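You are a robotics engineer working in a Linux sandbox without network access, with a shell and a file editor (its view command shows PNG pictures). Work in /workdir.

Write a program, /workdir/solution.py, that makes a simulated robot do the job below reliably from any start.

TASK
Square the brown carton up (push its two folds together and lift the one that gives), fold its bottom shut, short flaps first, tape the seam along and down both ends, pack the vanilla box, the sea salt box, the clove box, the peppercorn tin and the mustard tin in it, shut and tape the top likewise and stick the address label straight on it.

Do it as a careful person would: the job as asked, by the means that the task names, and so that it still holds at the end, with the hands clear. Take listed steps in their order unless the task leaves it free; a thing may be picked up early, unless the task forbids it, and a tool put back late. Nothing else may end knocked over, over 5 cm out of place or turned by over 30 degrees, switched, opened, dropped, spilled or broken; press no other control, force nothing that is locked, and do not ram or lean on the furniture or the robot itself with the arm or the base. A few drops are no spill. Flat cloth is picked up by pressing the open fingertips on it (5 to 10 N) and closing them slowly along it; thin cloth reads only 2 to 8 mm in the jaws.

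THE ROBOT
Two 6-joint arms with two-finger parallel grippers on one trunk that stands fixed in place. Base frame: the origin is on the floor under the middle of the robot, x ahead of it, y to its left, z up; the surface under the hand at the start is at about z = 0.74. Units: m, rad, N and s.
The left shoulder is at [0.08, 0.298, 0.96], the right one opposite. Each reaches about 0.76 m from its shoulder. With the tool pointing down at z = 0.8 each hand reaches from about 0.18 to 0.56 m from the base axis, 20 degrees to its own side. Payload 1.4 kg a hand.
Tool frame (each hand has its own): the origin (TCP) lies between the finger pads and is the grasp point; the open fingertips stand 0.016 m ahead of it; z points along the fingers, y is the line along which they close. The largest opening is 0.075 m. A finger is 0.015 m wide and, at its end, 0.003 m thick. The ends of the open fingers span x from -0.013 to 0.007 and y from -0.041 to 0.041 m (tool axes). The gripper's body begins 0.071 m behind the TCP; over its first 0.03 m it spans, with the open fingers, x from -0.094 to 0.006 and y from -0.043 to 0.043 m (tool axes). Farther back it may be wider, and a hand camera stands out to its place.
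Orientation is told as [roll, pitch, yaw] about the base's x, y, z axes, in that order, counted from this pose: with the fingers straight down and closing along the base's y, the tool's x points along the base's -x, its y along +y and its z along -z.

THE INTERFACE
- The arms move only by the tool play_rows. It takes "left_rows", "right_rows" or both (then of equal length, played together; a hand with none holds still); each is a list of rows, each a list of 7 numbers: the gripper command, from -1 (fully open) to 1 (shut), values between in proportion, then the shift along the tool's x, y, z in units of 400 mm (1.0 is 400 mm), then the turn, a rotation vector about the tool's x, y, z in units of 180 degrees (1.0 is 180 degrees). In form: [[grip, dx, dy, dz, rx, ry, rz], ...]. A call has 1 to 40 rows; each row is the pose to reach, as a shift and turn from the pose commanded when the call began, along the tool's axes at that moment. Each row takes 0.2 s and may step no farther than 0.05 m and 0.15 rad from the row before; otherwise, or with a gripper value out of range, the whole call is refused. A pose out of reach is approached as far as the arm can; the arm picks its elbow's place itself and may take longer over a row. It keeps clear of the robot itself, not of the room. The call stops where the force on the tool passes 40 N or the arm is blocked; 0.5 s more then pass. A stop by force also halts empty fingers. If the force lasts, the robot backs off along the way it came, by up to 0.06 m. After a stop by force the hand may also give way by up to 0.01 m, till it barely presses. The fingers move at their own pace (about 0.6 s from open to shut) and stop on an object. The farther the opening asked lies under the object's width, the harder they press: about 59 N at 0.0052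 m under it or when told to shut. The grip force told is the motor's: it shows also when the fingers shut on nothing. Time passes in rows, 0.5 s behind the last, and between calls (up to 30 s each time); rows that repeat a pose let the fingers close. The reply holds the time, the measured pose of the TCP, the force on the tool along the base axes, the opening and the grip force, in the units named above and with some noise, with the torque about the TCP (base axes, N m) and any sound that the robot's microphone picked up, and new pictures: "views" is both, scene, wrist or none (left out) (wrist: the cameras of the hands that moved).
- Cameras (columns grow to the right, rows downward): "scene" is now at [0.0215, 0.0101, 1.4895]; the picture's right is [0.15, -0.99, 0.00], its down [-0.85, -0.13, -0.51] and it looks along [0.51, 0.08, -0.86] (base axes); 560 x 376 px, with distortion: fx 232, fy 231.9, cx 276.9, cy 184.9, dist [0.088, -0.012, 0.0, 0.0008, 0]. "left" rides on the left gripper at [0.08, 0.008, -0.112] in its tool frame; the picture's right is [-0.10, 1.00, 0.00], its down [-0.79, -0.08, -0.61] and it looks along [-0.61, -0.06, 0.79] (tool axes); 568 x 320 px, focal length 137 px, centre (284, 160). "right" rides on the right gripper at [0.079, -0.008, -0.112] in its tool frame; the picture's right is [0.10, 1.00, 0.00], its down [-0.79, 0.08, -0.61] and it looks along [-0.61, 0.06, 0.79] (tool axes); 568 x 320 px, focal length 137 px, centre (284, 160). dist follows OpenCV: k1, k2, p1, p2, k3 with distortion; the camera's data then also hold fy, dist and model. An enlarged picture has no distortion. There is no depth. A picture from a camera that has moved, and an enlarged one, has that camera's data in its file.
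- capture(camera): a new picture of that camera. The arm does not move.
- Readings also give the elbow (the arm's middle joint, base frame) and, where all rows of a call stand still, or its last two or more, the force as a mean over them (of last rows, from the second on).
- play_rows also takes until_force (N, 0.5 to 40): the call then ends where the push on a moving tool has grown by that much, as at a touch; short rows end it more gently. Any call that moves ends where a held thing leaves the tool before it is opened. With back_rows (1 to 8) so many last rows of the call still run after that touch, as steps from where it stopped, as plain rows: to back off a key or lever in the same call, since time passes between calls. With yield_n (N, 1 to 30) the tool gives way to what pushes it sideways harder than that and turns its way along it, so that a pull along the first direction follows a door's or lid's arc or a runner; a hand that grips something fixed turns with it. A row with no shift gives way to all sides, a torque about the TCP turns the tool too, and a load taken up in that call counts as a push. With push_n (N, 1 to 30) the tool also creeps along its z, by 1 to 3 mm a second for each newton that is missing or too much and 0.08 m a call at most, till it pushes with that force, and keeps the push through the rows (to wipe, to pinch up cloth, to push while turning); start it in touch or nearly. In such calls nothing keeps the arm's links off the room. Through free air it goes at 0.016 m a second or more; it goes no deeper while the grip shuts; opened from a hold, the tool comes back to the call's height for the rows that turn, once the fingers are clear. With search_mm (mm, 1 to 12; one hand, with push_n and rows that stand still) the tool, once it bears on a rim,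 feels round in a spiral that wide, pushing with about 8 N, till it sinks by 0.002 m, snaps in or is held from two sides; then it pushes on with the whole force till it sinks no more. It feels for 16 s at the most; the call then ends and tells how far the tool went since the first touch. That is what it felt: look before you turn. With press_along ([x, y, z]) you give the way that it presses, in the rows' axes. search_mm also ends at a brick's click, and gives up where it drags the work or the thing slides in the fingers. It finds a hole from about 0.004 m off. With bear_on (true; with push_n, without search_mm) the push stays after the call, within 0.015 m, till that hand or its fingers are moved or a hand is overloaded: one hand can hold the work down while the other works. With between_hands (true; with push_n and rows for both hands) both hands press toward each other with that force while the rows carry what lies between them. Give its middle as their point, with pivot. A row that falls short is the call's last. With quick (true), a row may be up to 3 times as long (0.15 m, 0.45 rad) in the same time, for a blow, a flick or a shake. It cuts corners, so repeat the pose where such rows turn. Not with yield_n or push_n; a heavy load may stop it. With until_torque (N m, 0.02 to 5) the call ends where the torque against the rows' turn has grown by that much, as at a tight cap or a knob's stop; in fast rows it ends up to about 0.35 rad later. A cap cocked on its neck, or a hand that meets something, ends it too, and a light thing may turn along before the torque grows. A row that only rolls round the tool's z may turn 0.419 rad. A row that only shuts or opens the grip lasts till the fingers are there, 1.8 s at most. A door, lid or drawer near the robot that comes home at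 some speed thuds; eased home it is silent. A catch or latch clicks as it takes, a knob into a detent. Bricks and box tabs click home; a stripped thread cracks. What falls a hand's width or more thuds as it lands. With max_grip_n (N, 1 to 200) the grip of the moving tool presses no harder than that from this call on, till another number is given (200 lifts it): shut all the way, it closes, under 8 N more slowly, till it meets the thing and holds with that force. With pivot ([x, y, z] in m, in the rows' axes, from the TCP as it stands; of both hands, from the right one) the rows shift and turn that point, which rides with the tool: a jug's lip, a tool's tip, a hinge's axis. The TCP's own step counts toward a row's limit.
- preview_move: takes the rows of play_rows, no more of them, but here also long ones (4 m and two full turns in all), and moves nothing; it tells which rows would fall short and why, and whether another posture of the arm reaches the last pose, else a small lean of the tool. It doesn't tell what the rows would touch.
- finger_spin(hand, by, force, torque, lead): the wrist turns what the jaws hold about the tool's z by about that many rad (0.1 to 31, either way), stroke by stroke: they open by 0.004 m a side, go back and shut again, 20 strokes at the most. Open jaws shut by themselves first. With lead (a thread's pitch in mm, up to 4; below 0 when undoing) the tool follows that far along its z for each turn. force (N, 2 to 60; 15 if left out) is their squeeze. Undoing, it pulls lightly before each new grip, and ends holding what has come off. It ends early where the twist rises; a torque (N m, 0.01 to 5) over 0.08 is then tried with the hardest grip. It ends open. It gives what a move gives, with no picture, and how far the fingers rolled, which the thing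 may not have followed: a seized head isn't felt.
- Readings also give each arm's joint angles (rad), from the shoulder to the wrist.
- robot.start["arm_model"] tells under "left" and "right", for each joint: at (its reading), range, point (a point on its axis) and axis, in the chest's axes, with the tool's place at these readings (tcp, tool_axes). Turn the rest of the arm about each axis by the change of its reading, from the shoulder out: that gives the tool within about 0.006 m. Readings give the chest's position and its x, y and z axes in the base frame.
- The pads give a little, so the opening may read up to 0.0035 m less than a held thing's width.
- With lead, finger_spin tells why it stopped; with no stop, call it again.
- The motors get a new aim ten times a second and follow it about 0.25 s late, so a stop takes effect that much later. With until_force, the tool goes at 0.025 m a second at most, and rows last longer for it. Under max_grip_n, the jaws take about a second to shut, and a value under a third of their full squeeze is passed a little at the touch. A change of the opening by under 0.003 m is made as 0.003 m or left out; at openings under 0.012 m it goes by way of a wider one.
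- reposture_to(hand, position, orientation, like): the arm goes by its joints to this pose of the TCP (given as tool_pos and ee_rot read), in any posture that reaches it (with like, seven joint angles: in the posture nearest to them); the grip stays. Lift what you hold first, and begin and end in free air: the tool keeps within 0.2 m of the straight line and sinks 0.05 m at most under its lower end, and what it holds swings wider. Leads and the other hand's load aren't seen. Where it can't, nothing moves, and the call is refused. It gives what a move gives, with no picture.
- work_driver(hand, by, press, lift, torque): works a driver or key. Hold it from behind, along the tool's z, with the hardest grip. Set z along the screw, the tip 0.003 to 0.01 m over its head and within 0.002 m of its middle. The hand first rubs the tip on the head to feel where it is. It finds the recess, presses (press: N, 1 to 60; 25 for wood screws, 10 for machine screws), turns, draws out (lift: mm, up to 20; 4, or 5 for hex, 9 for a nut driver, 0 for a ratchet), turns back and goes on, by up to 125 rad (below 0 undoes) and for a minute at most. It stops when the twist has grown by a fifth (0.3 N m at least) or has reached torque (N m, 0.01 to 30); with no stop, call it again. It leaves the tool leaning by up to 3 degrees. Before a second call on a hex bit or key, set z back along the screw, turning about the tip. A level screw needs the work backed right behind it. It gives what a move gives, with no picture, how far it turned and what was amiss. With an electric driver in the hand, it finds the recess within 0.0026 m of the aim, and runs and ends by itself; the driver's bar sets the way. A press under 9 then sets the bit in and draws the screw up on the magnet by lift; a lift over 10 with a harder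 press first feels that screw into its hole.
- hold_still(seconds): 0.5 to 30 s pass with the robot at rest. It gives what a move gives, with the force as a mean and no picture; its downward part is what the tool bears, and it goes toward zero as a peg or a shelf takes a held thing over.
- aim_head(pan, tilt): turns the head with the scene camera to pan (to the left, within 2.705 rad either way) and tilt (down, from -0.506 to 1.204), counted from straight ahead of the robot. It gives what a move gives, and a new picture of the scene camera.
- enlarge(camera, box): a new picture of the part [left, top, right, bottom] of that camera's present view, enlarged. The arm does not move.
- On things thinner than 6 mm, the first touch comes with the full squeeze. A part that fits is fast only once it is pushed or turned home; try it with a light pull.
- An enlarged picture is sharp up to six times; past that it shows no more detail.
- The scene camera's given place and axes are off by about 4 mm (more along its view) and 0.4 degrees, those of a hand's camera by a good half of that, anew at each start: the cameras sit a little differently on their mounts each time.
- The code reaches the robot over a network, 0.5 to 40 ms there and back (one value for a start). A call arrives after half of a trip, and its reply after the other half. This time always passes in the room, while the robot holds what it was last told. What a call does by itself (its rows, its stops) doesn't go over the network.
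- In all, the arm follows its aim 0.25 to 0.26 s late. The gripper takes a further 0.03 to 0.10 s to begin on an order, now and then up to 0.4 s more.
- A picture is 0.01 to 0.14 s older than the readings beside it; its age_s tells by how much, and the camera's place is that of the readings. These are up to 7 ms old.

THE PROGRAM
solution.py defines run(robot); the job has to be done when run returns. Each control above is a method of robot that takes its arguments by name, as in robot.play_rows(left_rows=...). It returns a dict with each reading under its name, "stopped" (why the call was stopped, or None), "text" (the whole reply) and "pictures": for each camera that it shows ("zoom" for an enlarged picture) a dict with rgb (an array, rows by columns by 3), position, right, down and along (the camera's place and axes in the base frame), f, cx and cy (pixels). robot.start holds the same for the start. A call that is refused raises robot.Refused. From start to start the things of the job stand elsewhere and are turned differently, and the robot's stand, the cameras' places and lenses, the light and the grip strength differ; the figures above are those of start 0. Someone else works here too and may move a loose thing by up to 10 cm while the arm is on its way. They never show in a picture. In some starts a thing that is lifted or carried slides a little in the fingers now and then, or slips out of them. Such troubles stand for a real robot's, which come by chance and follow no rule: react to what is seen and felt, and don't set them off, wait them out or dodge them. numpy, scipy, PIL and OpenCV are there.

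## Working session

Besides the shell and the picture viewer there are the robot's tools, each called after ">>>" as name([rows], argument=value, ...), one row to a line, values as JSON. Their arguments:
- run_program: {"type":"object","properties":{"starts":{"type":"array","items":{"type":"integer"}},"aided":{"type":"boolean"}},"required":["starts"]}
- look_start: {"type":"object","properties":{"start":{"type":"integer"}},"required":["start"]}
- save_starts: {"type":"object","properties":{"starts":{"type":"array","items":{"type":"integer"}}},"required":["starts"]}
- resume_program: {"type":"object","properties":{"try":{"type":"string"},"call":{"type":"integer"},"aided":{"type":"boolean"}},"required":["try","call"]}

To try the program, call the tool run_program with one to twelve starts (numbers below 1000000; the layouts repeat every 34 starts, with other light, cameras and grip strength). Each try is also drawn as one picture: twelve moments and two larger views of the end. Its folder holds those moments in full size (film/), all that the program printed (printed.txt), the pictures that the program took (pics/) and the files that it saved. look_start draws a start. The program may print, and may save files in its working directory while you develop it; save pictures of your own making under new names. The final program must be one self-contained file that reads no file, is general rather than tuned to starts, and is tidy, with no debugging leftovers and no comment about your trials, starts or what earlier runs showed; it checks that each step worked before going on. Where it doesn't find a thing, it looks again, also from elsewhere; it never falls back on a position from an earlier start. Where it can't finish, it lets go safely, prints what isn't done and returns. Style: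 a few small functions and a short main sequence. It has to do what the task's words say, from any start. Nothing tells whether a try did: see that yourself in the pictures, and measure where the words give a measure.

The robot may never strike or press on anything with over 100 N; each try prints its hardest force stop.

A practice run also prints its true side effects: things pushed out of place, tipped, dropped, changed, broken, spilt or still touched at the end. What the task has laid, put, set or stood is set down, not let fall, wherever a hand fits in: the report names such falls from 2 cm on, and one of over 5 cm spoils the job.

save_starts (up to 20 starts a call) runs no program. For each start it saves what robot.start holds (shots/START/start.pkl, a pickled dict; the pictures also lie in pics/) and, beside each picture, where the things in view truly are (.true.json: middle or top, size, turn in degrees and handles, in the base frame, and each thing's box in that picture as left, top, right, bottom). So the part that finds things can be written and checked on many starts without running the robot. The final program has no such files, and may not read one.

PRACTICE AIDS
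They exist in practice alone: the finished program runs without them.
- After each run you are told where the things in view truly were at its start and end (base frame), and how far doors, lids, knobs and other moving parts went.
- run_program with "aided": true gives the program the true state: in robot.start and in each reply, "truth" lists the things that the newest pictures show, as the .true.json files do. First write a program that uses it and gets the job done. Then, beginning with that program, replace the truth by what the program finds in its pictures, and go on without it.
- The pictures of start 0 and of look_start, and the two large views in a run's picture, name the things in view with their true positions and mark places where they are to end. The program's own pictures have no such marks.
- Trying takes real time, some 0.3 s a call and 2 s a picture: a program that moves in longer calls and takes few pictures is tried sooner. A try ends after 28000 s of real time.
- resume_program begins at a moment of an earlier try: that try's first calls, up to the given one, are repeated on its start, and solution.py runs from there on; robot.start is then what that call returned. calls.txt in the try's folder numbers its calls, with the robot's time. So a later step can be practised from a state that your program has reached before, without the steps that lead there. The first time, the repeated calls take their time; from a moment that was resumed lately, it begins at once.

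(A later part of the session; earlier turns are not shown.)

```bash
cd /workdir && cat src/i_flaps.py src/l_main.py src/e_bench.py
```

```text
# ---------------------------------------------------------------- the flaps

FAR, LEFT, NEAR, RIGHT = range(4)


def short_wall(hand):
    return LEFT if hand.sign > 0 else RIGHT


def flap_angle(carton, wall, point):
    """How far a high flap is bent in if a point lies on its outer face."""
    hinge, inward = carton.flap(wall, 0, 0.003, 0)
    return wrap(np.arctan2((point - hinge) @ inward, (point - hinge)[2]) / DEG - 60) + 60


def fold_short_flaps(bench, depth, seconds):
    """Bend both short flaps well past level and hold them there, so that they spring back to about level."""
    carton, routes = bench.carton, {}
    if carton.braced():
        steer(bench, bench.site)
    else:
        roll_over(bench, True)
    F = carton.frame()[1]
    for hand in bench.hands:
        hand.tip, wall, points = vec(0, 0, 0.016), short_wall(hand), []
        first = min(carton.high[wall], 70)
        for angle, off in [(first, 0.025), *[(angle, 0.004) for angle in np.linspace(first, depth, 20)]]:
            place, inward = carton.flap(wall, angle, off, 0.058)
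            lean = np.interp(angle, [-30, 10, 90, 130, 150], [58, 45, 40, 32, 27])
            points.append(way(place, F @ attitude(-90 * hand.sign, lean), push=inward * np.clip(angle / 35, 0, 3.5)))
        routes[hand] = suited(hand, points, 0.03, fixtures(bench), (-10, 0, 10), (0, 5))
    bench.approach({hand: dict(route[0], opening=0.03) for hand, route in routes.items()})
    bench.move({hand: route[1:-2] for hand, route in routes.items()}, 0.08)
    bench.track({hand: route[-2:] + route[-1:] for hand, route in routes.items()}, 3.0)
    bent = min(flap_angle(carton, short_wall(hand), hand.pose()[0]) for hand in routes)
    bench.wait(seconds)
    bench.move({hand: [way(point['p'], point['R'], push=np.zeros(3)) for point in route[:8:-2]] + [way(carton.at(0, 0.07 * hand.sign, 0.15))]
                for hand, route in routes.items()}, 0.1)
    carton.high[[LEFT, RIGHT]] = 0.63 * bent - 4
    if bent < depth - 20:
        raise Failed('the short flaps did not go in')


def spread_short_flaps(bench):
    """Bend the short flaps outward, to let the hand in."""
    carton, routes = steer(bench, bench.site), {}
    for hand in bench.hands:
        hand.tip, wall = vec(0, 0, 0.016), short_wall(hand)
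        inside, axes = carton.flap(wall, carton.high[wall], -0.028)[0], carton.frame()[1] @ attitude(0, 25)
        points = [way(inside + 0.035 * Z, axes), way(inside, axes)]
        for angle in np.linspace(carton.high[wall], -62, 9):
            place, inward = carton.flap(wall, angle, -0.006)
            points.append(way(place, axes, push=inward * np.clip(angle / 15, -3, 0)))
        routes[hand] = suited(hand, points, SHUT, fixtures(bench) + [beyond(hand, carton.place[1])], range(-30, 31, 15), (-10, 0, 10))
    bench.approach({hand: dict(route[0], opening=SHUT) for hand, route in routes.items()})
    bench.move({hand: route[1:] for hand, route in routes.items()}, 0.06)
    bench.wait(10)
    bench.move({hand: [way(point['p'], push=np.zeros(3)) for point in route[:2:-1] + route[:1]] for hand, route in routes.items()}, 0.1)
    carton.high[[LEFT, RIGHT]] = -32
    if bench.see_carton(flaps=12).high[[LEFT, RIGHT]].max() > -15:
        raise Failed('the short flaps did not stay spread')


def see_long_flaps(bench):
    """Look how far the long flaps are bent in, whatever was last done to them."""
    _, left, _, right = bench.carton.high
    doubts = [vec(far, left, near, right) for far, near in ((0, 0), (15, 0), (15, 15), (54, 0), (54, 25), (54, 54))]
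    return bench.see_carton(flaps=8, doubts=doubts).high[[FAR, NEAR]]


def long_flap_route(bench, hand):
    """Waypoints on which a hand folds its long flap: one in front of it, then one every 8.5 degrees from 5 to 90.
    It pushes level while the carton stands on its flaps, and well downward once it stands on its bottom."""
    carton, points, firm = bench.carton, [], bench.carton.low.min() > 60
    hand.tip, wall = FINGERTIP, FAR if hand is bench.left else NEAR
    opening = SHUT if wall == FAR else OPEN
    for i, angle in enumerate([min(carton.high[wall], 0), *np.linspace(5, 90, 11)]):
        off = 0.03 if i == 0 else np.interp(angle, [0, 45, 90], [0.008, 0.004, 0.002]) if wall == FAR else 0.003
        place, inward = carton.flap(wall, angle, off, np.interp(angle, [0, 30, 90], [0.062, 0.064, 0.056]) + firm * (0.003 if wall == FAR else -0.005))
        push = 1.1 * carton.flap(wall, min(angle + 25, 90), 0)[1] if firm else inward * vec(1, 1, min(1, angle / 60))
        if wall == FAR:
            axes = attitude(-87, 59 + firm * np.interp(angle, [50, 90], [13, 0]))
        else:
            axes = carton.frame()[1] @ attitude(0, np.interp(angle, [10, 55], [48, 60]))
        points.append(way(place, axes, push=np.clip(angle / 4, 0, 5) * push, opening=opening))
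    return suited(hand, points, opening, fixtures(bench), range(-12, 13, 6) if wall == FAR else [0], range(-10, 11, 5))


def pressed_shut(bench, hand, force):
    """Press a long flap down, and feel that it lies level."""
    bench.move({hand: way(push=-force * Z)})
    if hand.pose()[0][2] > bench.carton.at(0, 0, HEIGHT / 2 + 0.016)[2] or hand.lag() > 0.03:
        raise Failed('a long flap did not close')
    bench.carton.high[FAR if hand is bench.left else NEAR] = 54


def fold_together(bench, routes):
    """Fold both long flaps at once, which does not push the carton sideways."""
    bench.approach({hand: route[0] for hand, route in routes.items()})
    bench.track({hand: route[1:] for hand, route in routes.items()}, give_up=0.03)
    bench.move({hand: way(push=-6.5 * Z) for hand in routes})


def cover_short_flaps(bench, routes):
    """Fold the far flap halfway while the open right hand keeps the short flaps down, and follow the carton if it slides.
    That hand goes down nearly upright to pass the near flap's edge, and then leans back from the left one."""
    (left, right), carton = bench.hands, bench.carton
    F, far = carton.frame()[1], routes[left]
    over = lambda z, lean, force=0, x=-0.032: way(carton.at(x, 0, 0.05 + z), F @ attitude(0, lean), push=-force * Z)
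    plug = suited(right, [over(0.06, 14), over(0.018, 14), over(-0.012, 14, 5), over(-0.012, 14, 5), over(-0.012, 27, 5),
                          over(0.02, 27), over(0.04, 27), over(0.1, 27, x=-0.05)], OPEN, fixtures(bench), leans=(0, 3, 6))
    bench.approach({right: dict(plug[0], opening=OPEN), left: far[0]})
    bench.move({right: plug[1]}, 0.06)
    bench.track({right: plug[2:5]}, 6.0, np.diag([0, 0, 1.0]))
    if right.pose()[0][2] > plug[4]['p'][2] + 0.011:
        raise Failed('the short flaps do not go down')
    bench.track({left: far[1:8]}, 6.0, np.diag([1.0, 1, 0]), 0.03)
    for _ in range(3):
        if left.pose()[0][2] > far[7]['p'][2] + 0.001:
            carton.place = carton.place - 0.008 * F @ X
            for point in plug + far + routes[right]:
                point['p'] = point['p'] - 0.008 * F @ X
            bench.move({left: way(far[7]['p'], push=left.push - F @ X), right: way(plug[4]['p'])})
    bench.move({left: way(left.pose()[0], push=F @ vec(-2.5, 0, -5))})
    bench.move({right: plug[5:] + [way(carton.at(-0.11, 0, 0.16), routes[right][0]['R']), routes[right][0]]}, 0.09)
    bench.settle(right)


def fold_in_turn(bench, routes):
    """Fold the far flap, and then the near one while the left hand holds the carton down."""
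    (left, right), covered = bench.hands, bench.carton.high[FAR] > 40
    if covered:
        bench.approach({hand: route[0] for hand, route in routes.items()})
    else:
        cover_short_flaps(bench, routes)
    bench.track({left: routes[left][1 if covered else 8:]}, give_up=0.03)
    pressed_shut(bench, left, 11)
    bench.track({right: routes[right][1:]}, give_up=0.03)


def fold_long_flaps(bench):
    """Fold both long flaps over the short ones, and hold them till their creases have set."""
    carton = steer(bench, bench.slant)
    routes = {hand: long_flap_route(bench, hand) for hand in bench.hands[::-1]}
    try:
        (fold_in_turn if carton.low.min() > 60 else fold_together)(bench, routes)
        for hand in routes:
            pressed_shut(bench, hand, 6.5)
        bench.wait(30)
    finally:
        bench.move({hand: [way(hand.pose()[0], push=np.zeros(3))] + [way(point['p']) for point in route[-2:5:-2] if point['p'][2] > hand.pose()[0][2]]
                    + [way(carton.at(0.07 * hand.sign, 0, 0.15))] for hand, route in routes.items()}, 0.1)
        angles = see_long_flaps(bench)
    if angles.min() < 35:
        raise Failed('the long flaps sprang open')


def shut_flaps(bench, depth, seconds):
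    """Fold the short flaps, unless the long ones already stand over them, and then the long ones."""
    if bench.carton.high[[FAR, NEAR]].max() < 10:
        fold_short_flaps(bench, depth, seconds)
    fold_long_flaps(bench)


# ---------------------------------------------------------------- the job

def clear_hands(bench, hands):
    """Stop pushing and take empty hands away, whichever of them can go first."""
    nudges = [{hand: way(hand.pose()[0] + 0.012 * vec(0, hand.sign, 1))} for hand in hands]
    for routes in [{hand: way(q=hand.q, push=np.zeros(3)) for hand in hands}] + nudges:
        with contextlib.suppress(Failed):
            bench.move(routes)
    for hand in hands:
        with contextlib.suppress(Failed):
            bench.park(hand)
    bench.park(*hands)
    for hand in hands:
        hand.reckon()


def let_go(bench, keep=False):
    """Set down what is held and clear the hands; if keep, the left hand and the gun stay as they are."""
    for hand, held in list(bench.held.items()):
        bench.move({hand: way(opening=SHUT, rows=6)})
        if hand.width < 0.008:
            if isinstance(held, Grip) and bench.carton.standing and distance(hand.pose()[0] * vec(1, 1, 0), upright(*bench.carton.place[:2], (WIDTH, LENGTH, 0))) < 0.001:
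                bench.packed.append(held.thing)
            hand.load, hand.mass = np.zeros((0, 4)), 0.0
            del bench.held[hand]
        elif isinstance(held, Grip):
            boxes, held.width = bench.boxes(held.thing), hand.width
            points = held.setting(*free_spots(bench, hand, held.thing, [site_zone(bench)]), boxes, hand.base)[1]
            bench.approach({hand: points[0]}, boxes)
            lay(bench, held, points[1], held.width + 0.02, points[:1])
        elif not keep:
            lay_gun(bench, bench.gun.place, 0.08)
    hands = [hand for hand in bench.hands[keep:] if hand not in bench.held]
    if hands:
        clear_hands(bench, hands)


def insist(bench, step, *details, keep=False):
    """Do a step; where it goes wrong, let go, look for the thing that it is about, and try again."""
    for attempt in range(5):
        try:
            if attempt:
                let_go(bench, keep)
                if details and isinstance(details[0], Thing) and details[0] not in bench.packed and bench.right not in bench.held:
                    bench.seek(details[:1], 1 if details[0] in bench.items else -1)
            return step(bench, *details)
        except Failed as trouble:
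            if attempt == 4:
                raise
            print('Trying again:', trouble)


def prepare(bench):
    insist(bench, survey)
    insist(bench, calibrate, np.random.default_rng(0))
    choose_site(bench)
    choose_slant(bench)
    choose_gun_rest(bench)
    make_room(bench, squaring_zone(bench))


def square_carton(bench):
    insist(bench, square_up, itertools.cycle((18, 22, 25)))
    insist(bench, roll_over, True)


def shut_bottom(bench):
    insist(bench, shut_flaps, 150, 60)


def tape_carton(bench):
    insist(bench, tape_seam)


def pack_goods(bench):
    insist(bench, steer, bench.site)
    insist(bench, roll_over, False)
    insist(bench, roll_over, True)
    insist(bench, spread_short_flaps)
    for thing in bench.items:
        insist(bench, pack, thing)


def shut_top(bench):
    insist(bench, shut_flaps, 132, 30)


def put_gun_back(bench):
    insist(bench, carry_gun, bench.gun, bench.gun_home)


def label_carton(bench):
    insist(bench, steer, choose_labelling_place(bench))
    stick_label(bench, insist(bench, fetch_label, bench.label, iter((0, 0.004, -0.003, 0.008, 0.012))))


STEPS = [('looking over the table', prepare), ('squaring the carton', square_carton), ('shutting its bottom', shut_bottom),
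         ('taping its bottom', tape_carton), ('packing it', pack_goods), ('shutting its top', shut_top), ('taping its top', tape_carton),
         ('putting the tape gun back', put_gun_back), ('sticking the label on', label_carton)]


def run(robot):
    bench, steps = Bench(robot), list(STEPS)
    try:
        while steps:
            steps[0][1](bench)
            steps.pop(0)
    except (Failed, robot.Refused) as trouble:
        print('Stopped: %s. Not done: %s.' % (trouble, ', '.join(name for name, _ in steps)))
    try:
        let_go(bench)
    except (Failed, robot.Refused) as trouble:
        print('The hands are not clear: %s.' % trouble)


# ---------------------------------------------------------------- the robot at its bench

DECK = [prism(block(vec(0, 0, 0.7), np.eye(3), (0.34, 0.9, 0.39)))]


class Bench(Body):
    """The robot with its cameras, and what it knows of the table."""

    def __init__(self, robot):
        super().__init__(robot)
        self.carton, self.items, self.gun, self.label, self.leaflet = Carton(), items(), tape_gun(), label_on_feeder(), leaflet()
        self.errors = {camera: np.zeros(6) for camera in ('scene', 'left', 'right')}
        self.eyes = {h.side: View(robot.start['pictures'][h.side]).carried(h.told(h.q), (np.zeros(3), np.eye(3))) for h in self.hands}
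        self.scene, self.cast, self.packed, self.held = None, 1.0, [], {}
        self.low, self.high = vec(0.19, -0.8), vec(0.9, 0.8)
        self.site = self.slant = self.gun_home = self.gun_rest = None

    def things(self, *but):
        return [t for t in (self.leaflet, self.carton, self.gun, self.label, *self.items) if t.place is not None and t not in but]

    def boxes(self, *but):
        """The table and what is on it, as obstacles."""
        return [upright(0.6, 0, (1.2, 2, 0.1), TABLE - 0.104)] + [box for thing in self.things(*but) for box in thing.boxes()]

    def inside(self, points):
        """How far points lie inside the edges of the table."""
        return np.minimum(points[..., :2] - self.low, self.high - points[..., :2]).min(-1)

    def travel(self, hand, point, boxes=None, speed=0.25):
        """Bring a hand through free air to a waypoint."""
        target, margin = (point['q'], 0) if 'q' in point else hand.solve(point['p'], point['R'])
        if margin < -0.01:
            raise Failed('the %s hand cannot reach %s' % (hand.side, point['p'].round(3)))
        opening = point.get('opening', hand.opening)
        boxes = (self.boxes() if boxes is None else boxes) + arm_boxes(self.hands[hand is self.left]) + TRUNK
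        for last in (False, True):
            path = route(hand, target, boxes, max(opening, hand.opening))
            try:
                return self.move({hand: [way(q=q, opening=opening, push=np.zeros(3)) for q in path]}, speed)
            except Stopped:
                if last or len(hand.load):
                    raise

    def approach(self, points, boxes=None):
        """Bring hands to waypoints, one after the other, and exactly there."""
        for hand, point in points.items():
            self.travel(hand, point, boxes)
        self.settle(*points)

    def park(self, *hands, wide=False):
        """Take hands to their own sides, out of the view of the carton or, if wide, of the whole table."""
        for hand in hands or self.hands:
            hand.tip = np.zeros(3)
            place = vec(0.25, 0.45 * hand.sign, 1.1) if wide else vec(0.32, 0.31 * hand.sign, 1.04)
            if np.linalg.norm(hand.pose(hand.goal)[0] - place) > 0.02:
                self.travel(hand, way(place, attitude(hand.sign * (30 if wide else -15), 45)))

    def unhidden(self, view):
        """A view without what the robot itself hides."""
        for hand in self.hands:
            centres, radii = arm_spheres(hand, hand.q, hand.width)
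            apart = np.linalg.norm(centres - view.place, axis=1) > radii + 0.06
            apart[len(radii) - len(hand.load):] = False
            view = view.behind(centres[apart], radii[apart] + 0.006)
        return view.without(DECK)

    def enlarged(self, camera, view, points):
        """The part of a camera's view that holds some points, enlarged."""
        pixels, size = view.project(points.reshape(-1, 3)), vec(*view.free.shape[::-1])
        low, high = np.nanmin(pixels, 0), np.nanmax(pixels, 0)
        half = size * np.clip(((high - low) / size).max(), 1 / 6, 1) / 2
        middle = np.clip((low + high) / 2, half, size - half)
        reply = self.robot.enlarge(camera=camera, box=np.concatenate([middle - half, middle + half]).round().astype(int).tolist())
        return View(reply['pictures']['zoom'], self.cast)

    def zoom(self, points):
        """An enlarged scene picture that holds these points."""
        return self.unhidden(self.enlarged('scene', self.scene.moved(self.errors['scene']), points).moved(self.errors['scene']))

    def close_up(self, thing, margin=0.04):
        """An enlarged scene picture of a thing alone."""
        corners = np.vstack([solid.reshape(-1, 3) for solid in thing.outline()])
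        return self.alone(self.zoom(corners[:, None] + margin * grid((-1, 1), (-1, 1), [0])), thing)

    def glance(self, hand, points=None):
        """A picture from a hand's camera, enlarged round some points if these are given."""
        pose = forward(hand.base, hand.q)[:2]
        if points is None:
            view = View(self.robot.capture(camera=hand.side)['pictures'][hand.side], self.cast)
        else:
            view = self.enlarged(hand.side, self.eyes[hand.side], (points - pose[0]) @ pose[1])
        return self.unhidden(view.carried(hand.told(hand.q), pose).moved(self.errors[hand.side]))

    def alone(self, view, thing):
        """A view without the other things."""
        return view.without([solid for other in self.things(thing, *self.packed) for solid in other.outline()], 1)

    def views(self, side):
        """Views of the table: its half on one side, the other half, all of it, and what the hands see."""
        self.park(*[hand for hand in self.hands if not hand.push.any() and not len(hand.load)], wide=True)
        for xs, ys in [((0.2, 0.78), (-0.17, 0.62)), ((0.22, 0.85), (-0.68, -0.02))][::side] + [((0.18, 0.95), (-0.7, 0.7))]:
            yield self.zoom(grid(xs, ys, [0.76]))
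        for hand in self.hands[::side]:
            if not hand.push.any() and not len(hand.load):
                self.travel(hand, way(vec(0.42, 0.28 * hand.sign, 1.04), attitude(0, 50)))
                view = self.glance(hand)
                self.park(hand, wide=True)
                yield view

    def seek(self, things, side):
        """Look over the table for some things, beginning on one side (1 is left), till each is found."""
        sure = {thing: 0.0 for thing in things}
        for count, view in enumerate(self.views(side)):
            for thing in things:
                place, quality = thing.find(self.alone(view, thing), self.low - 0.03, self.high + 0.03) if sure[thing] < 0.55 else (None, 0)
                if quality > max(sure[thing], thing.least):
                    thing.place, sure[thing] = place, quality
            if min(sure.values()) > (0 if count else 0.55):
                return
        raise Lost('cannot find the ' + ' and the '.join(thing.name for thing in things if not sure[thing]))

    def sight(self, hand, thing):
        """Place a thing exactly with a hand's camera, and tell whether it is where it was thought to be."""
        view = self.alone(self.glance(hand), thing)
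        image = thing.image(view, thing.place)
        place, met = thing.fit(view, image, thing.place)
        there = (met > 0.4 or met > 0.15 and view.contrast(image, thing.solids(place)) > 0.45) and np.linalg.norm(place[:2] - thing.place[:2]) < 0.02
        if there:
            thing.place = place
        return there

    @staticmethod
    def measure_carton(view, carton, shear, flaps):
        """Fit a carton to a view, with its shear and high flaps free by so many degrees; gives it and how well it fits."""
        shaped = lambda n: carton.but(place=n[:3], shear=n[3], low=n[4:8], high=n[8:])
        model = lambda n: [(view, shaped(n).solids())]
        guess = np.concatenate([carton.place, [carton.shear], carton.low, carton.high])
        spread = np.concatenate([(0.02, 0.02, 10, shear), np.where((carton.low > 60) | (carton.shear > 170), 0.01, 2.5), np.full(4, flaps)])
        rough, _ = match(model, [carton.image(view, carton.place)], guess, spread, (0.03, 0.025, 0.02, 0.012, 0.008))
        numbers, met = match(model, [np.sqrt(np.maximum(warmth(view), 0.01))], guess, spread, (0.005, 0.004, 0.004), rough)
        return shaped(numbers), met[0]

    def see_carton(self, shear=None, flaps=4.0, doubts=()):
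        """Take the hands away and look where the carton is and how it is bent; doubts are other angles that its high flaps may have.
        Where it is not as it was thought to be, look for it all over the table, also turned round or, if it lies, sheared."""
        def look():
            view = self.close_up(carton)
            fits = [self.measure_carton(view, carton.but(high=high), shear or (1.5 if carton.braced() else 8), flaps) for high in (carton.high, *doubts)]
            return max(fits, key=lambda fit: fit[1] + 0.04 * (fit is fits[0]))

        self.park()
        carton, thought = self.carton, self.carton.but()
        measured, met = look()
        for turned, angle in [(0, thought.shear), (90, thought.shear)] if carton.standing else [(0, angle) for angle in (thought.shear, 178.0, 155.0, 125.0)]:
            if met < 0.6:
                carton.yaws, carton.shear = thought.place[2] - np.copysign(turned, thought.place[2] - 30) + np.arange(-48, 49, 6), angle
                with contextlib.suppress(Lost):
                    self.seek([carton], 1)
                    measured, met = max((measured, met), look(), key=lambda fit: fit[1])
        if met < 0.55:
            vars(carton).update(vars(thought))
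            raise Failed('the carton does not look as it should')
        carton.place, carton.shear, carton.high = measured.place, measured.shear, measured.high
        return carton
```

```bash
cd /workdir && sed -n 140,195p src/a_motion.py && cat src/z_dev.py && cat dry.py all.sh mk.sh
```

```text
        """Take into account how far the arm's base and joints truly lie from their readings."""
        self.q, self.goal, self.command = (q + offset - self.offset for q in (self.q, self.goal, self.command))
        self.base, self.offset = self.seat + shift, offset

    def told(self, q):
        """The tool's pose as the robot reads it."""
        return forward(self.seat, q - self.offset)[:2]

    def pose(self, q=None):
        """Place of the working point (tip), and the tool's axes."""
        p, R = forward(self.base, self.q if q is None else q)[:2]
        return p + R @ self.tip, R

    def solve(self, p, R):
        return inverse(self.base, p - R @ self.tip, R, self.offset)

    def give(self, q, point, force):
        """How far a force at a point of the tool bends the joints."""
        p, R, places, axes = forward(self.base, q)
        return apply(np.cross(axes, (p + R @ point)[..., None, :] - places), force) / STIFFNESS

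    def aim(self, q, push, heading):
        """The command under which the arm rests at q and pushes with that force."""
        lead = self.give(q, self.centre, 9.81 * self.mass * Z) + self.give(q, self.tip, push)
        return np.clip(q + lead + self.bias + 0.7 * STICTION * heading, LOW + self.offset + 0.005, HIGH + self.offset - 0.005)

    def reckon(self):
        """In free air: tell from where the arm rests what its command must be."""
        self.goal, self.command = self.q, self.aim(self.q, self.push, self.heading)

    def lag(self):
        """How far the tip is from where it is meant to be."""
        return np.linalg.norm(self.pose(self.goal)[0] - self.pose()[0])


def way(p=None, R=None, **more):
    """A waypoint: tip place p and axes R, or joint angles q; opening, push (N) and rows are optional."""
    return dict(p=p, R=R, **more)


class Body:
    """Moves the two hands through waypoints."""

    def __init__(self, robot):
        self.robot, self.heard = robot, ''
        self.left, self.right = self.hands = Hand('left', robot.start), Hand('right', robot.start)

    def note(self, reply):
        for hand in self.hands:
            hand.read(reply)
        self.heard += reply['text'] + '\n'
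        return reply

    def sounds(self):
        return ' '.join(line for line in self.heard.splitlines() if line.startswith('heard'))



# ---------------------------------------------------------------- dev only
import pickle, os, sys, json, time, glob, traceback
np.set_printoptions(precision=3, suppress=True, linewidth=250)
V = vec
SIDES = ('front', 'left', 'back', 'right')
class Spy:
    def __init__(s, robot):
        s._r = robot; s.start = robot.start; s.Refused = robot.Refused; s.n = 0; s.truth = {}; s.fresh = set(); s.t = 0; s.eat(robot.start)
    def eat(s, r):
        if r.get('truth') is not None:
            s.truth.update({t['name']: t for t in r['truth']}); s.fresh = {t['name'] for t in r['truth']}
        if 'clock' in r: s.t = r['clock']; s.last = r
    def __getattr__(s, name):
        f = getattr(s._r, name)
        def g(**kw):
            r = f(**kw); s.n += 1; s.eat(r); text = r.get('text', '')
            open('replies.txt', 'a').write('#%d %s %s\n' % (s.n, name, text[:1800].replace('\n', ' | ')))
            if r.get('stopped'): log('STOP', r['stopped'][:150], loud=True)
            for l in text.split('\n'):
                if 'out of reach' in l: log('REACH', l[:120], loud=True)
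                if l.startswith('heard'): log(l[:100], loud=('rip' not in l and 'snap' not in l))
            return r
        return g
DEV = dict(b=None, depth=0, cpu=time.process_time())
def log(*a, loud=False):
    s = DEV['b'].robot; line = '#%d %.0fs ' % (s.n, s.t) + ' '.join(str(x) for x in a)
    open('log.txt', 'a').write(' ' * DEV['depth'] + line + '\n')
    if loud: _print(line)
_print = print
def print(*a): log(*a, loud=True)
def true_carton(spy):
    g = lambda n: spy.truth.get(n) if n in spy.fresh else None
    c = lambda n: g('brown carton ' + n)
    lw = next((f(c(n)['now']) for n, f in (('left wall', float), ('right wall', float), ('back wall', lambda a: 180 - a)) if c(n)), 90.)
    low, high = ([c('%s %s flap' % (s, e))['now'] if c('%s %s flap' % (s, e)) else np.nan for s in SIDES] for e in ('bottom', 'top'))
    P = carton_panels(np.zeros(3), np.eye(3), 180 - lw, np.nan_to_num(low), np.nan_to_num(high)); A, B = [], []
    for i, s in enumerate(SIDES):
        for k, t in enumerate((c(s + ' wall') if i else g('brown carton'), c(s + ' bottom flap'), c(s + ' top flap'))):
            if t: A.append(P[3*i + k][:3]); B.append(t['centre'])
    if len(A) < 3: return None
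    A, B = np.array(A), np.array(B); R = Rotation.align_vectors(B - B.mean(0), A - A.mean(0))[0].as_matrix()
    return B.mean(0) - R @ A.mean(0), R, lw, np.array(low), np.array(high)
def tr(b):
    c = true_carton(b.robot)
    if c is None: return ''
    f = lambda a: ','.join('?' if np.isnan(x) else '%.0f' % x for x in a); k = np.abs(c[1][2]).argmax()
    return 'TRUE%s y%.1f up%s%s tilt%.0f sh%.1f bot %s top %s' % (c[0], wrap(np.degrees(np.arctan2(-c[1][0, 0], c[1][1, 0])) - 30, 180) + 30, '+-'[int(c[1][2, k] < 0)], 'xyz'[k], np.degrees(np.arccos(min(1, abs(c[1][2, k])))), 180 - c[2], f(c[3]), f(c[4]))
def true_place(b, thing):
    T = b.robot.truth
    if thing is b.carton:
        c = true_carton(b.robot)
        return None if c is None else V(*c[0][:2], np.degrees(np.arctan2(-c[1][0, 0], c[1][1, 0])))
    t = T.get({'tape gun': 'red tape gun', 'leaflet': 'none'}.get(thing.name, thing.name))
    return t and V(*t['centre'][:2], t.get('yaw', 0) + 90 * (thing is b.label))
def err(b, thing):
    t = true_place(b, thing)
    if t is None or thing.place is None: return '%s %s' % (thing.name[:4], thing.place)
    d = thing.place - t
    return '%s(%.0f,%.0f,%.0f)' % (thing.name[:4], 1e3 * d[0], 1e3 * d[1], 0 if getattr(thing, 'round', 0) else wrap(d[2], 180))
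def pack_view(v):
    d = dict(vars(v)); d['rgb'] = cv2.imencode('.png', np.clip(d['rgb'] * 200 + .5, 0, 255).astype('u1'))[1]; d['free'] = cv2.imencode('.png', d['free'].astype('u1'))[1]; return d
def unpack_view(d):
    v = object.__new__(View); vars(v).update(d); v.rgb = cv2.imdecode(d['rgb'], -1).astype('f4') / 200; v.free = cv2.imdecode(d['free'], -1).astype('f4'); return v
def freeze(b):
    things = (b.leaflet, b.gun, b.label, *b.items)
    held = {h.side: ('grip', g.thing.name, g.side, g.axes, g.place) if isinstance(g, Grip) else ('taping',) if g is TAPING else ('gun', g) for h, g in b.held.items()}
    own = {k: v for k, v in vars(b).items() if k not in ('robot', 'left', 'right', 'hands', 'carton', 'items', 'gun', 'label', 'leaflet', 'eyes', 'scene', 'packed', 'held')}
    return pickle.dumps(dict(hands=[vars(h) for h in b.hands], carton={k: v for k, v in vars(b.carton).items() if not callable(v)}, places=[t.place for t in things],
        packed=[t.name for t in b.packed], own=own, held=held, truth=b.robot.truth, fresh=b.robot.fresh, n=b.robot.n))
def thaw(robot, folder, call, cls=None):
    s = pickle.loads([x for x in records(folder, 'states') if x[0] == call][-1][2]) if not isinstance(call, bytes) else pickle.loads(call)
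    fixed = next(records(folder, 'fixed')); b = object.__new__(cls or Bench); vars(b).update(s['own'])
    b.robot = robot; robot.n, robot.truth, robot.fresh = s['n'], s['truth'], s['fresh']
    b.left, b.right = b.hands = object.__new__(Hand), object.__new__(Hand)
    for h, d in zip(b.hands, s['hands']): vars(h).update(d)
    b.carton, b.items, b.gun, b.label, b.leaflet = Carton(), items(), tape_gun(), label_on_feeder(), leaflet(); vars(b.carton).update(s['carton'])
    for t, p in zip((b.leaflet, b.gun, b.label, *b.items), s['places']): t.place = p
    by = {t.name: t for t in b.items}; b.packed = [by[n] for n in s['packed']]; b.held = {}
    for side, g in s['held'].items():
        h = getattr(b, side)
        if g[0] == 'grip': x = b.held[h] = Grip(h, by[g[1]], g[2], 0); x.axes, x.place = g[3:]
        else: b.held[h] = TAPING if g[0] == 'taping' else g[1]
    b.eyes = {k: unpack_view(v) for k, v in fixed['eyes'].items()}; b.scene = unpack_view(fixed['scene']); return b
def keep(name, x): pickle.dump(x, open(name + '.pkl', 'ab'))
def records(folder, name):
    f = open(folder + '/' + name + '.pkl', 'rb')
    while f.peek(1): yield pickle.load(f)
def keep_fixed(b): keep('fixed', dict(eyes={k: pack_view(v) for k, v in b.eyes.items()}, scene=pack_view(b.scene)))
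def brief(x): return x.name if isinstance(x, Thing) else x.side if isinstance(x, Hand) else x.thing.name + '/' + x.hand.side if isinstance(x, Grip) else str(x) if isinstance(x, (int, float, bool)) or isinstance(x, np.ndarray) and x.size == 3 else '.'
def hands_text(b): return ' '.join('%s%s e%s w%.0f' % (h.side[0].upper(), h.pose()[0], ((h.pose()[0] - h.pose(h.goal)[0]) * 1e3).round().astype(int), h.width * 1e3) for h in b.hands)
def trace(name):
    f = globals()[name]
    def g(b, *a, **k):
        keep('states', (b.robot.n, name, freeze(b))); log(name, *[brief(x) for x in a]); DEV['depth'] += 1
        try: return f(b, *a, **k)
        except Failed as e: log('FAILED', name, e); raise
        finally: log('end', name, tr(b)); DEV['depth'] -= 1
    g.__name__ = name; globals()[name] = g
TRACED = '''survey calibrate make_room shift pick lay pack slide lay_out square_up open_tube lift_to_site roll_over spin steer fold_short_flaps spread_short_flaps fold_together fold_in_turn cover_short_flaps tape_carton
fold_long_flaps take_gun lay_gun carry_gun hold_flaps start_strip finish_strip tape_seam take_label fetch_label stick_label shut_flaps let_go prepare square_carton shut_bottom pack_goods shut_top put_gun_back label_carton'''.split()
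for _n in TRACED:
    if _n in globals(): trace(_n)
STEPS[:] = [(n, globals()[f.__name__]) for n, f in STEPS]
def spy_on(cls, name, after):
    f = getattr(cls, name)
    def g(b, *a, **k):
        r = f(b, *a, **k); after(b, r, *a, **k); return r
    setattr(cls, name, g)
def _measured(r, view, c0, *a):
    b = DEV['b']; c, met = r[:2]; log('carton', c.place, 'sh%.1f' % c.shear, 'high', c.high.round(), 'met%.2f' % met, err(b, b.carton) if 0 else '', tr(b))
    keep('cartons', (b.robot.n, pack_view(view), {k: v for k, v in vars(c0).items() if not callable(v)}, a, true_carton(b.robot)))
def _view(kind): return lambda b, r, *a, **k: keep('views', (b.robot.n, kind, pack_view(r), freeze(b)))
def _fit(t, r, view, image, guess): DEV['fit'] = r
def _played(b, r, frames, *a, **k):
    open('moves.txt', 'a').write('#%d %.0fs %d rows %s %s %s\n' % (b.robot.n, b.robot.t, len(frames), hands_text(b), ' '.join('F%s' % np.round(b.robot.last[h.side + '_wrist_force']).astype(int) for h in b.hands), tr(b)))
if 'DRY' not in globals():
    _mc = Bench.measure_carton
    def _mc2(*a):
        r = _mc(*a); _measured(r, *a); return r
    Bench.measure_carton = staticmethod(_mc2)
    spy_on(Bench, 'zoom', _view('zoom')); spy_on(Bench, 'glance', _view('glance')); spy_on(Thing, 'fit', _fit); spy_on(Bench, 'play', _played)
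    spy_on(Bench, 'sight', lambda b, r, h, t: log('sight', r, err(b, t), 'met%.2f' % DEV['fit'][1]))
    spy_on(Bench, 'seek', lambda b, r, things, side: log('seek', *[err(b, t) for t in things]))
    _calibrate = calibrate
    def calibrate(b, *a):
        keep_fixed(b); _calibrate(b, *a); log('calibrated', *[err(b, t) for t in b.things(b.leaflet)], *[(h.offset / DEG).round(1) for h in b.hands], loud=LOUD > 1)
    _find_label = find_label
    def find_label(view, end, axes, spread):
        r = _find_label(view, end, axes, spread); t = DEV['b'].robot.truth.get('address label')
        log('find_label', r and ((r[0] - end) @ axes * 1e3, rotvec(axes.T @ r[1]) / DEG, r[0] + r[1][:, 0] * .047), t and (t['centre'], t.get('yaw'), t.get('tilt'))); return r
    _in_fingers = in_fingers
    def in_fingers(b, grip):
        g = _in_fingers(b, grip); t = b.robot.truth.get(grip.thing.name)
        mid = lambda g: (lambda p, R: p + R[:, 2] * g.thing.size[2] / 2)(*g.frame(*g.hand.pose()))
        log('in_fingers', g is not grip, 'moved', (mid(g) - mid(grip)) * 1e3, 'true', t and (t['centre'] - mid(grip)) * 1e3); return g
def inspect(b):
    h, c = b.right, b.carton; h.tip = np.zeros(3)
    g = grid((-.15, -.12, -.09), (-.2, -.17), (.04, .07, .1), (45, 60, 75, 90), (35, 45))
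    P = np.array([c.at(*x[:2], 0) * V(1, 1, 0) + (TABLE + c.frame()[0][2] - TABLE + x[2]) * Z for x in g]); R = attitude(g[:, 3], g[:, 4])
    s = rate(h, P[:, None], R[:, None], h.opening, b.boxes()) + g[:, 3] / 20 - 20 * g[:, 1] - 5 * g[:, 2]; k = s.argmax()
    try:
        b.travel(h, way(P[k], R[k])); v = b.glance(h); px = v.project(np.array([c.at(x, -.105, z) for x in (-.08, .08) for z in (-.055, .06)]))
        m = (np.nanmin(px, 0) + np.nanmax(px, 0)) / 2; half = V(568, 320) / 2 * np.clip(((np.nanmax(px, 0) - np.nanmin(px, 0)) / V(568, 320)).max(), 1 / 6, 1); m = np.clip(m, half, V(568, 320) - half)
        r = b.robot.enlarge(camera='right', box=np.concatenate([m - half, m + half]).round().astype(int).tolist())
        cv2.imwrite('far_%d.png' % b.robot.n, np.asarray(r['pictures']['zoom']['rgb'])[..., ::-1]); b.park()
    except Failed as e: log('inspect', e, loud=True)
INSPECT = False
_tape_carton = tape_carton
def tape_carton(b):
    _tape_carton(b)
    if INSPECT: inspect(b)
STEPS[:] = [(n, globals()[f.__name__]) for n, f in STEPS]
LOUD, RESUME, UNTIL = 1, None, None
_run = run
def run(robot):
    spy = Spy(robot)
    try:
        if RESUME:
            folder, call, then = RESUME(robot); b = DEV['b'] = thaw(spy, glob.glob('/workdir/runs/' + folder + '*')[0], call); keep_fixed(b); then(b); return
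        init = Bench.__init__
        def hook(b, r): DEV['b'] = b; b.robot = r; init(b, r)
        Bench.__init__ = hook
        if UNTIL: STEPS[:] = UNTIL(STEPS)
        _run(spy)
    except Exception:
        _print(traceback.format_exc()[-900:])
    finally:
        keep('states', (spy.n, 'end', freeze(DEV['b']))); log('END cpu %.0f' % (time.process_time() - DEV['cpu']), tr(DEV['b']), loud=True)
from vis import *
import vis, collections; _print=vis._print
G=vars(vis); LAY=pickle.load(open('layouts.pkl','rb')); STACK=[]; FRAMES=[]
class Dry(Bench):
    def play(b, frames, **k):
        if not frames: return
        Q={h:np.array([f[h][2] if h in f else h.goal for f in frames]) for h in b.hands}; name='/'.join(STACK[-1:]); b.robot.t+=.2*len(frames)+.5; b.robot.n+=1
        free=sys._getframe(2).f_code.co_name=='travel'; S={}
        for h in b.hands:
            op=frames[-1][h][4] if h in frames[-1] else h.opening; op=max(op,h.width if h in b.held else 0); S[h]=arm_spheres(h,Q[h],op)
            if h not in frames[0]: continue
            note=lambda k,v:b.worst.__setitem__((name,h.side[0],k),min(v,b.worst.get((name,h.side[0],k),9)))
            note('trunk',gaps(h,Q[h],op,TRUNK).min()-.002)
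            mine=b.held.get(h); 
            for t in b.things(*b.packed):
                if t is b.gun and (name in('take_gun','lay_gun') and h is b.right or b.right in b.held and not isinstance(b.held[b.right],Grip)): continue
                if isinstance(mine,Grip) and mine.thing is t or name in('pick','lay') and t is DEV.get('thing'): continue
                if t is b.carton and not free and name not in('pick','lay','take_gun','lay_gun','take_label'): continue
                note(t.name[:5]+'*'*free,gaps(h,Q[h],op,t.boxes()).min()-(.008 if free else .004))
            note('joint',np.minimum(np.array([f[h][0] for f in frames])-LOW,HIGH-np.array([f[h][0] for f in frames])).min()/10-.0006)
            note('table',gaps(h,Q[h],op,b.boxes()[:1]).min()+.004)
        (c1,r1),(c2,r2)=S.values(); k=(name,'b','arms'); b.worst[k]=min(b.worst.get(k,9),(np.linalg.norm(c1[::2,:,None]-c2[::2,None],axis=-1)-r1[:,None]-r2+.03*(np.arange(len(r2))>=len(r2)-len(b.right.load))).min()-.04)
        FRAMES.append((name,{h.side:Q[h] for h in b.hands},freeze(b)))
        for h in frames[0]:
            h.command,h.heading,h.goal,h.push,h.opening=frames[-1][h]; h.q=h.goal; h.width=h.opening
            if h.opening==0:
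                if h in b.held: h.width=b.held[h].width if isinstance(b.held[h],Grip) else .021
                elif name=='pick': h.width=DEV['grip'].width
                elif name=='take_gun': h.width=.021
        b.heard+='heard: rip snap\n'
        h=b.right
        if name=='start_strip' and abs(np.linalg.norm(h.push[:2])-4)<.01:
            p,R=h.pose()
            if p[2]>b.carton.at(0,0,.068)[2]: h.q=h.solve(p+.02*b.carton.frame()[1]@Y,R)[0]
    def settle(b,*hands): b.robot.t+=.9
    def wait(b,s): b.robot.t+=s
    def sight(b,h,t): return True
    def seek(b,*a): pass
    def glance(b,h): pass
    def alone(b,v,t): pass
    def see_carton(b,*a,**k):
        b.park()
        if STACK[-1]=='fold_long_flaps' and 'doubts' in k: b.carton.high[[0,2]]=54
        return b.carton
def watch(name):
    f=G[name]
    def g(b,*a,**k):
        STACK.append(name); t=time.time()
        if name in('pick','lay'): DEV['grip']=a[0]; DEV['thing']=a[0].thing
        if name in('shift','slide','spin'): b.count[name]+=1
        try: return f(b,*a,**k)
        finally: STACK.pop(); b.cpu[name]+=time.time()-t
    g.__name__=name; G[name]=g
def _say(*a):
    e=sys.exc_info()[1]; tb=traceback.extract_tb(e.__traceback__) if e else []
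    _print('   ',*a,[('%s:%d'%(f.name,f.lineno)) for f in tb if f.name not in('g','insist')][-4:])
    if os.environ.get('ONCE'): raise SystemExit
G['print']=_say
G['keep']=lambda *a:None; G['log']=lambda *a,loud=False: loud and _print('   ',STACK,*a); G['in_fingers']=lambda b,g:g; G['survey']=lambda b:b.park(wide=True)
def _cal(b,c): pass
G['find_label']=lambda v,e,a,s:(e,a); G['label_in_scene']=lambda b,e,a,s:(e,a)
G['calibrate']=_cal; G['taped']=lambda b:True
for n in TRACED:
    if n in G: watch(n)
STEPS[:]=[(n,G[f.__name__]) for n,f in STEPS]
def make(i):
    r=Null(); r.start=pickle.load(open('shots/%d/start.pkl'%i,'rb')); b=DEV['b']=Dry(r); d=LAY[i]; b.low,b.high,b.carton.place=d['low'],d['high'],d['carton']
    for t,p in zip((b.leaflet,b.gun,b.label,*b.items),d['places']): t.place=p
    b.worst={}; b.count=collections.Counter(); b.cpu=collections.Counter(); FRAMES.clear(); return b
def go(i,steps=None):
    b=make(i); t=time.time()
    try:
        for n,f in STEPS[:steps]: f(b)
        end='ok'
    except Failed as e: end='FAILED %s: %s'%(n,e)
    print(i,end,'t%.0f cpu%.0f'%(b.robot.t,time.time()-t),'site',b.site[:2],b.slant,b.gun_rest,*['%s%d'%x for x in b.count.items()],'|',*['%s:%s:%s%.0f'%(*k,v*1e3) for k,v in b.worst.items() if v<-.0005],flush=True); return b
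if __name__=='__main__':
    for i in (sys.argv[2:] or sorted(LAY)): go(int(i),int(sys.argv[1]))
#!/bin/bash
# ./all.sh steps [layouts]
S=$1; shift; L=${@:-$(python -c "import pickle;print(*sorted(pickle.load(open('/workdir/layouts.pkl','rb'))))")}
echo $L | tr ' ' '\n' | ONCE=1 xargs -P2 -I{} sh -c "python dry.py $S {} 2>&1 | tail -3 | tr '\n' ' ' | sed 's/^ */{}: /' > /tmp/dry_{}.txt; echo >> /tmp/dry_{}.txt"
for i in $L; do cat /tmp/dry_$i.txt; done
#!/bin/bash
# ./mk.sh            final file
# ./mk.sh dev 'code' with dev wrapper and extra code
cd /workdir/src; cat [a-l]_*.py > ../solution.py
if [ "$1" = dev ]; then cat z_dev.py >> ../solution.py; echo "$2" >> ../solution.py; fi
python -c "import ast;ast.parse(open('/workdir/solution.py').read())"
```

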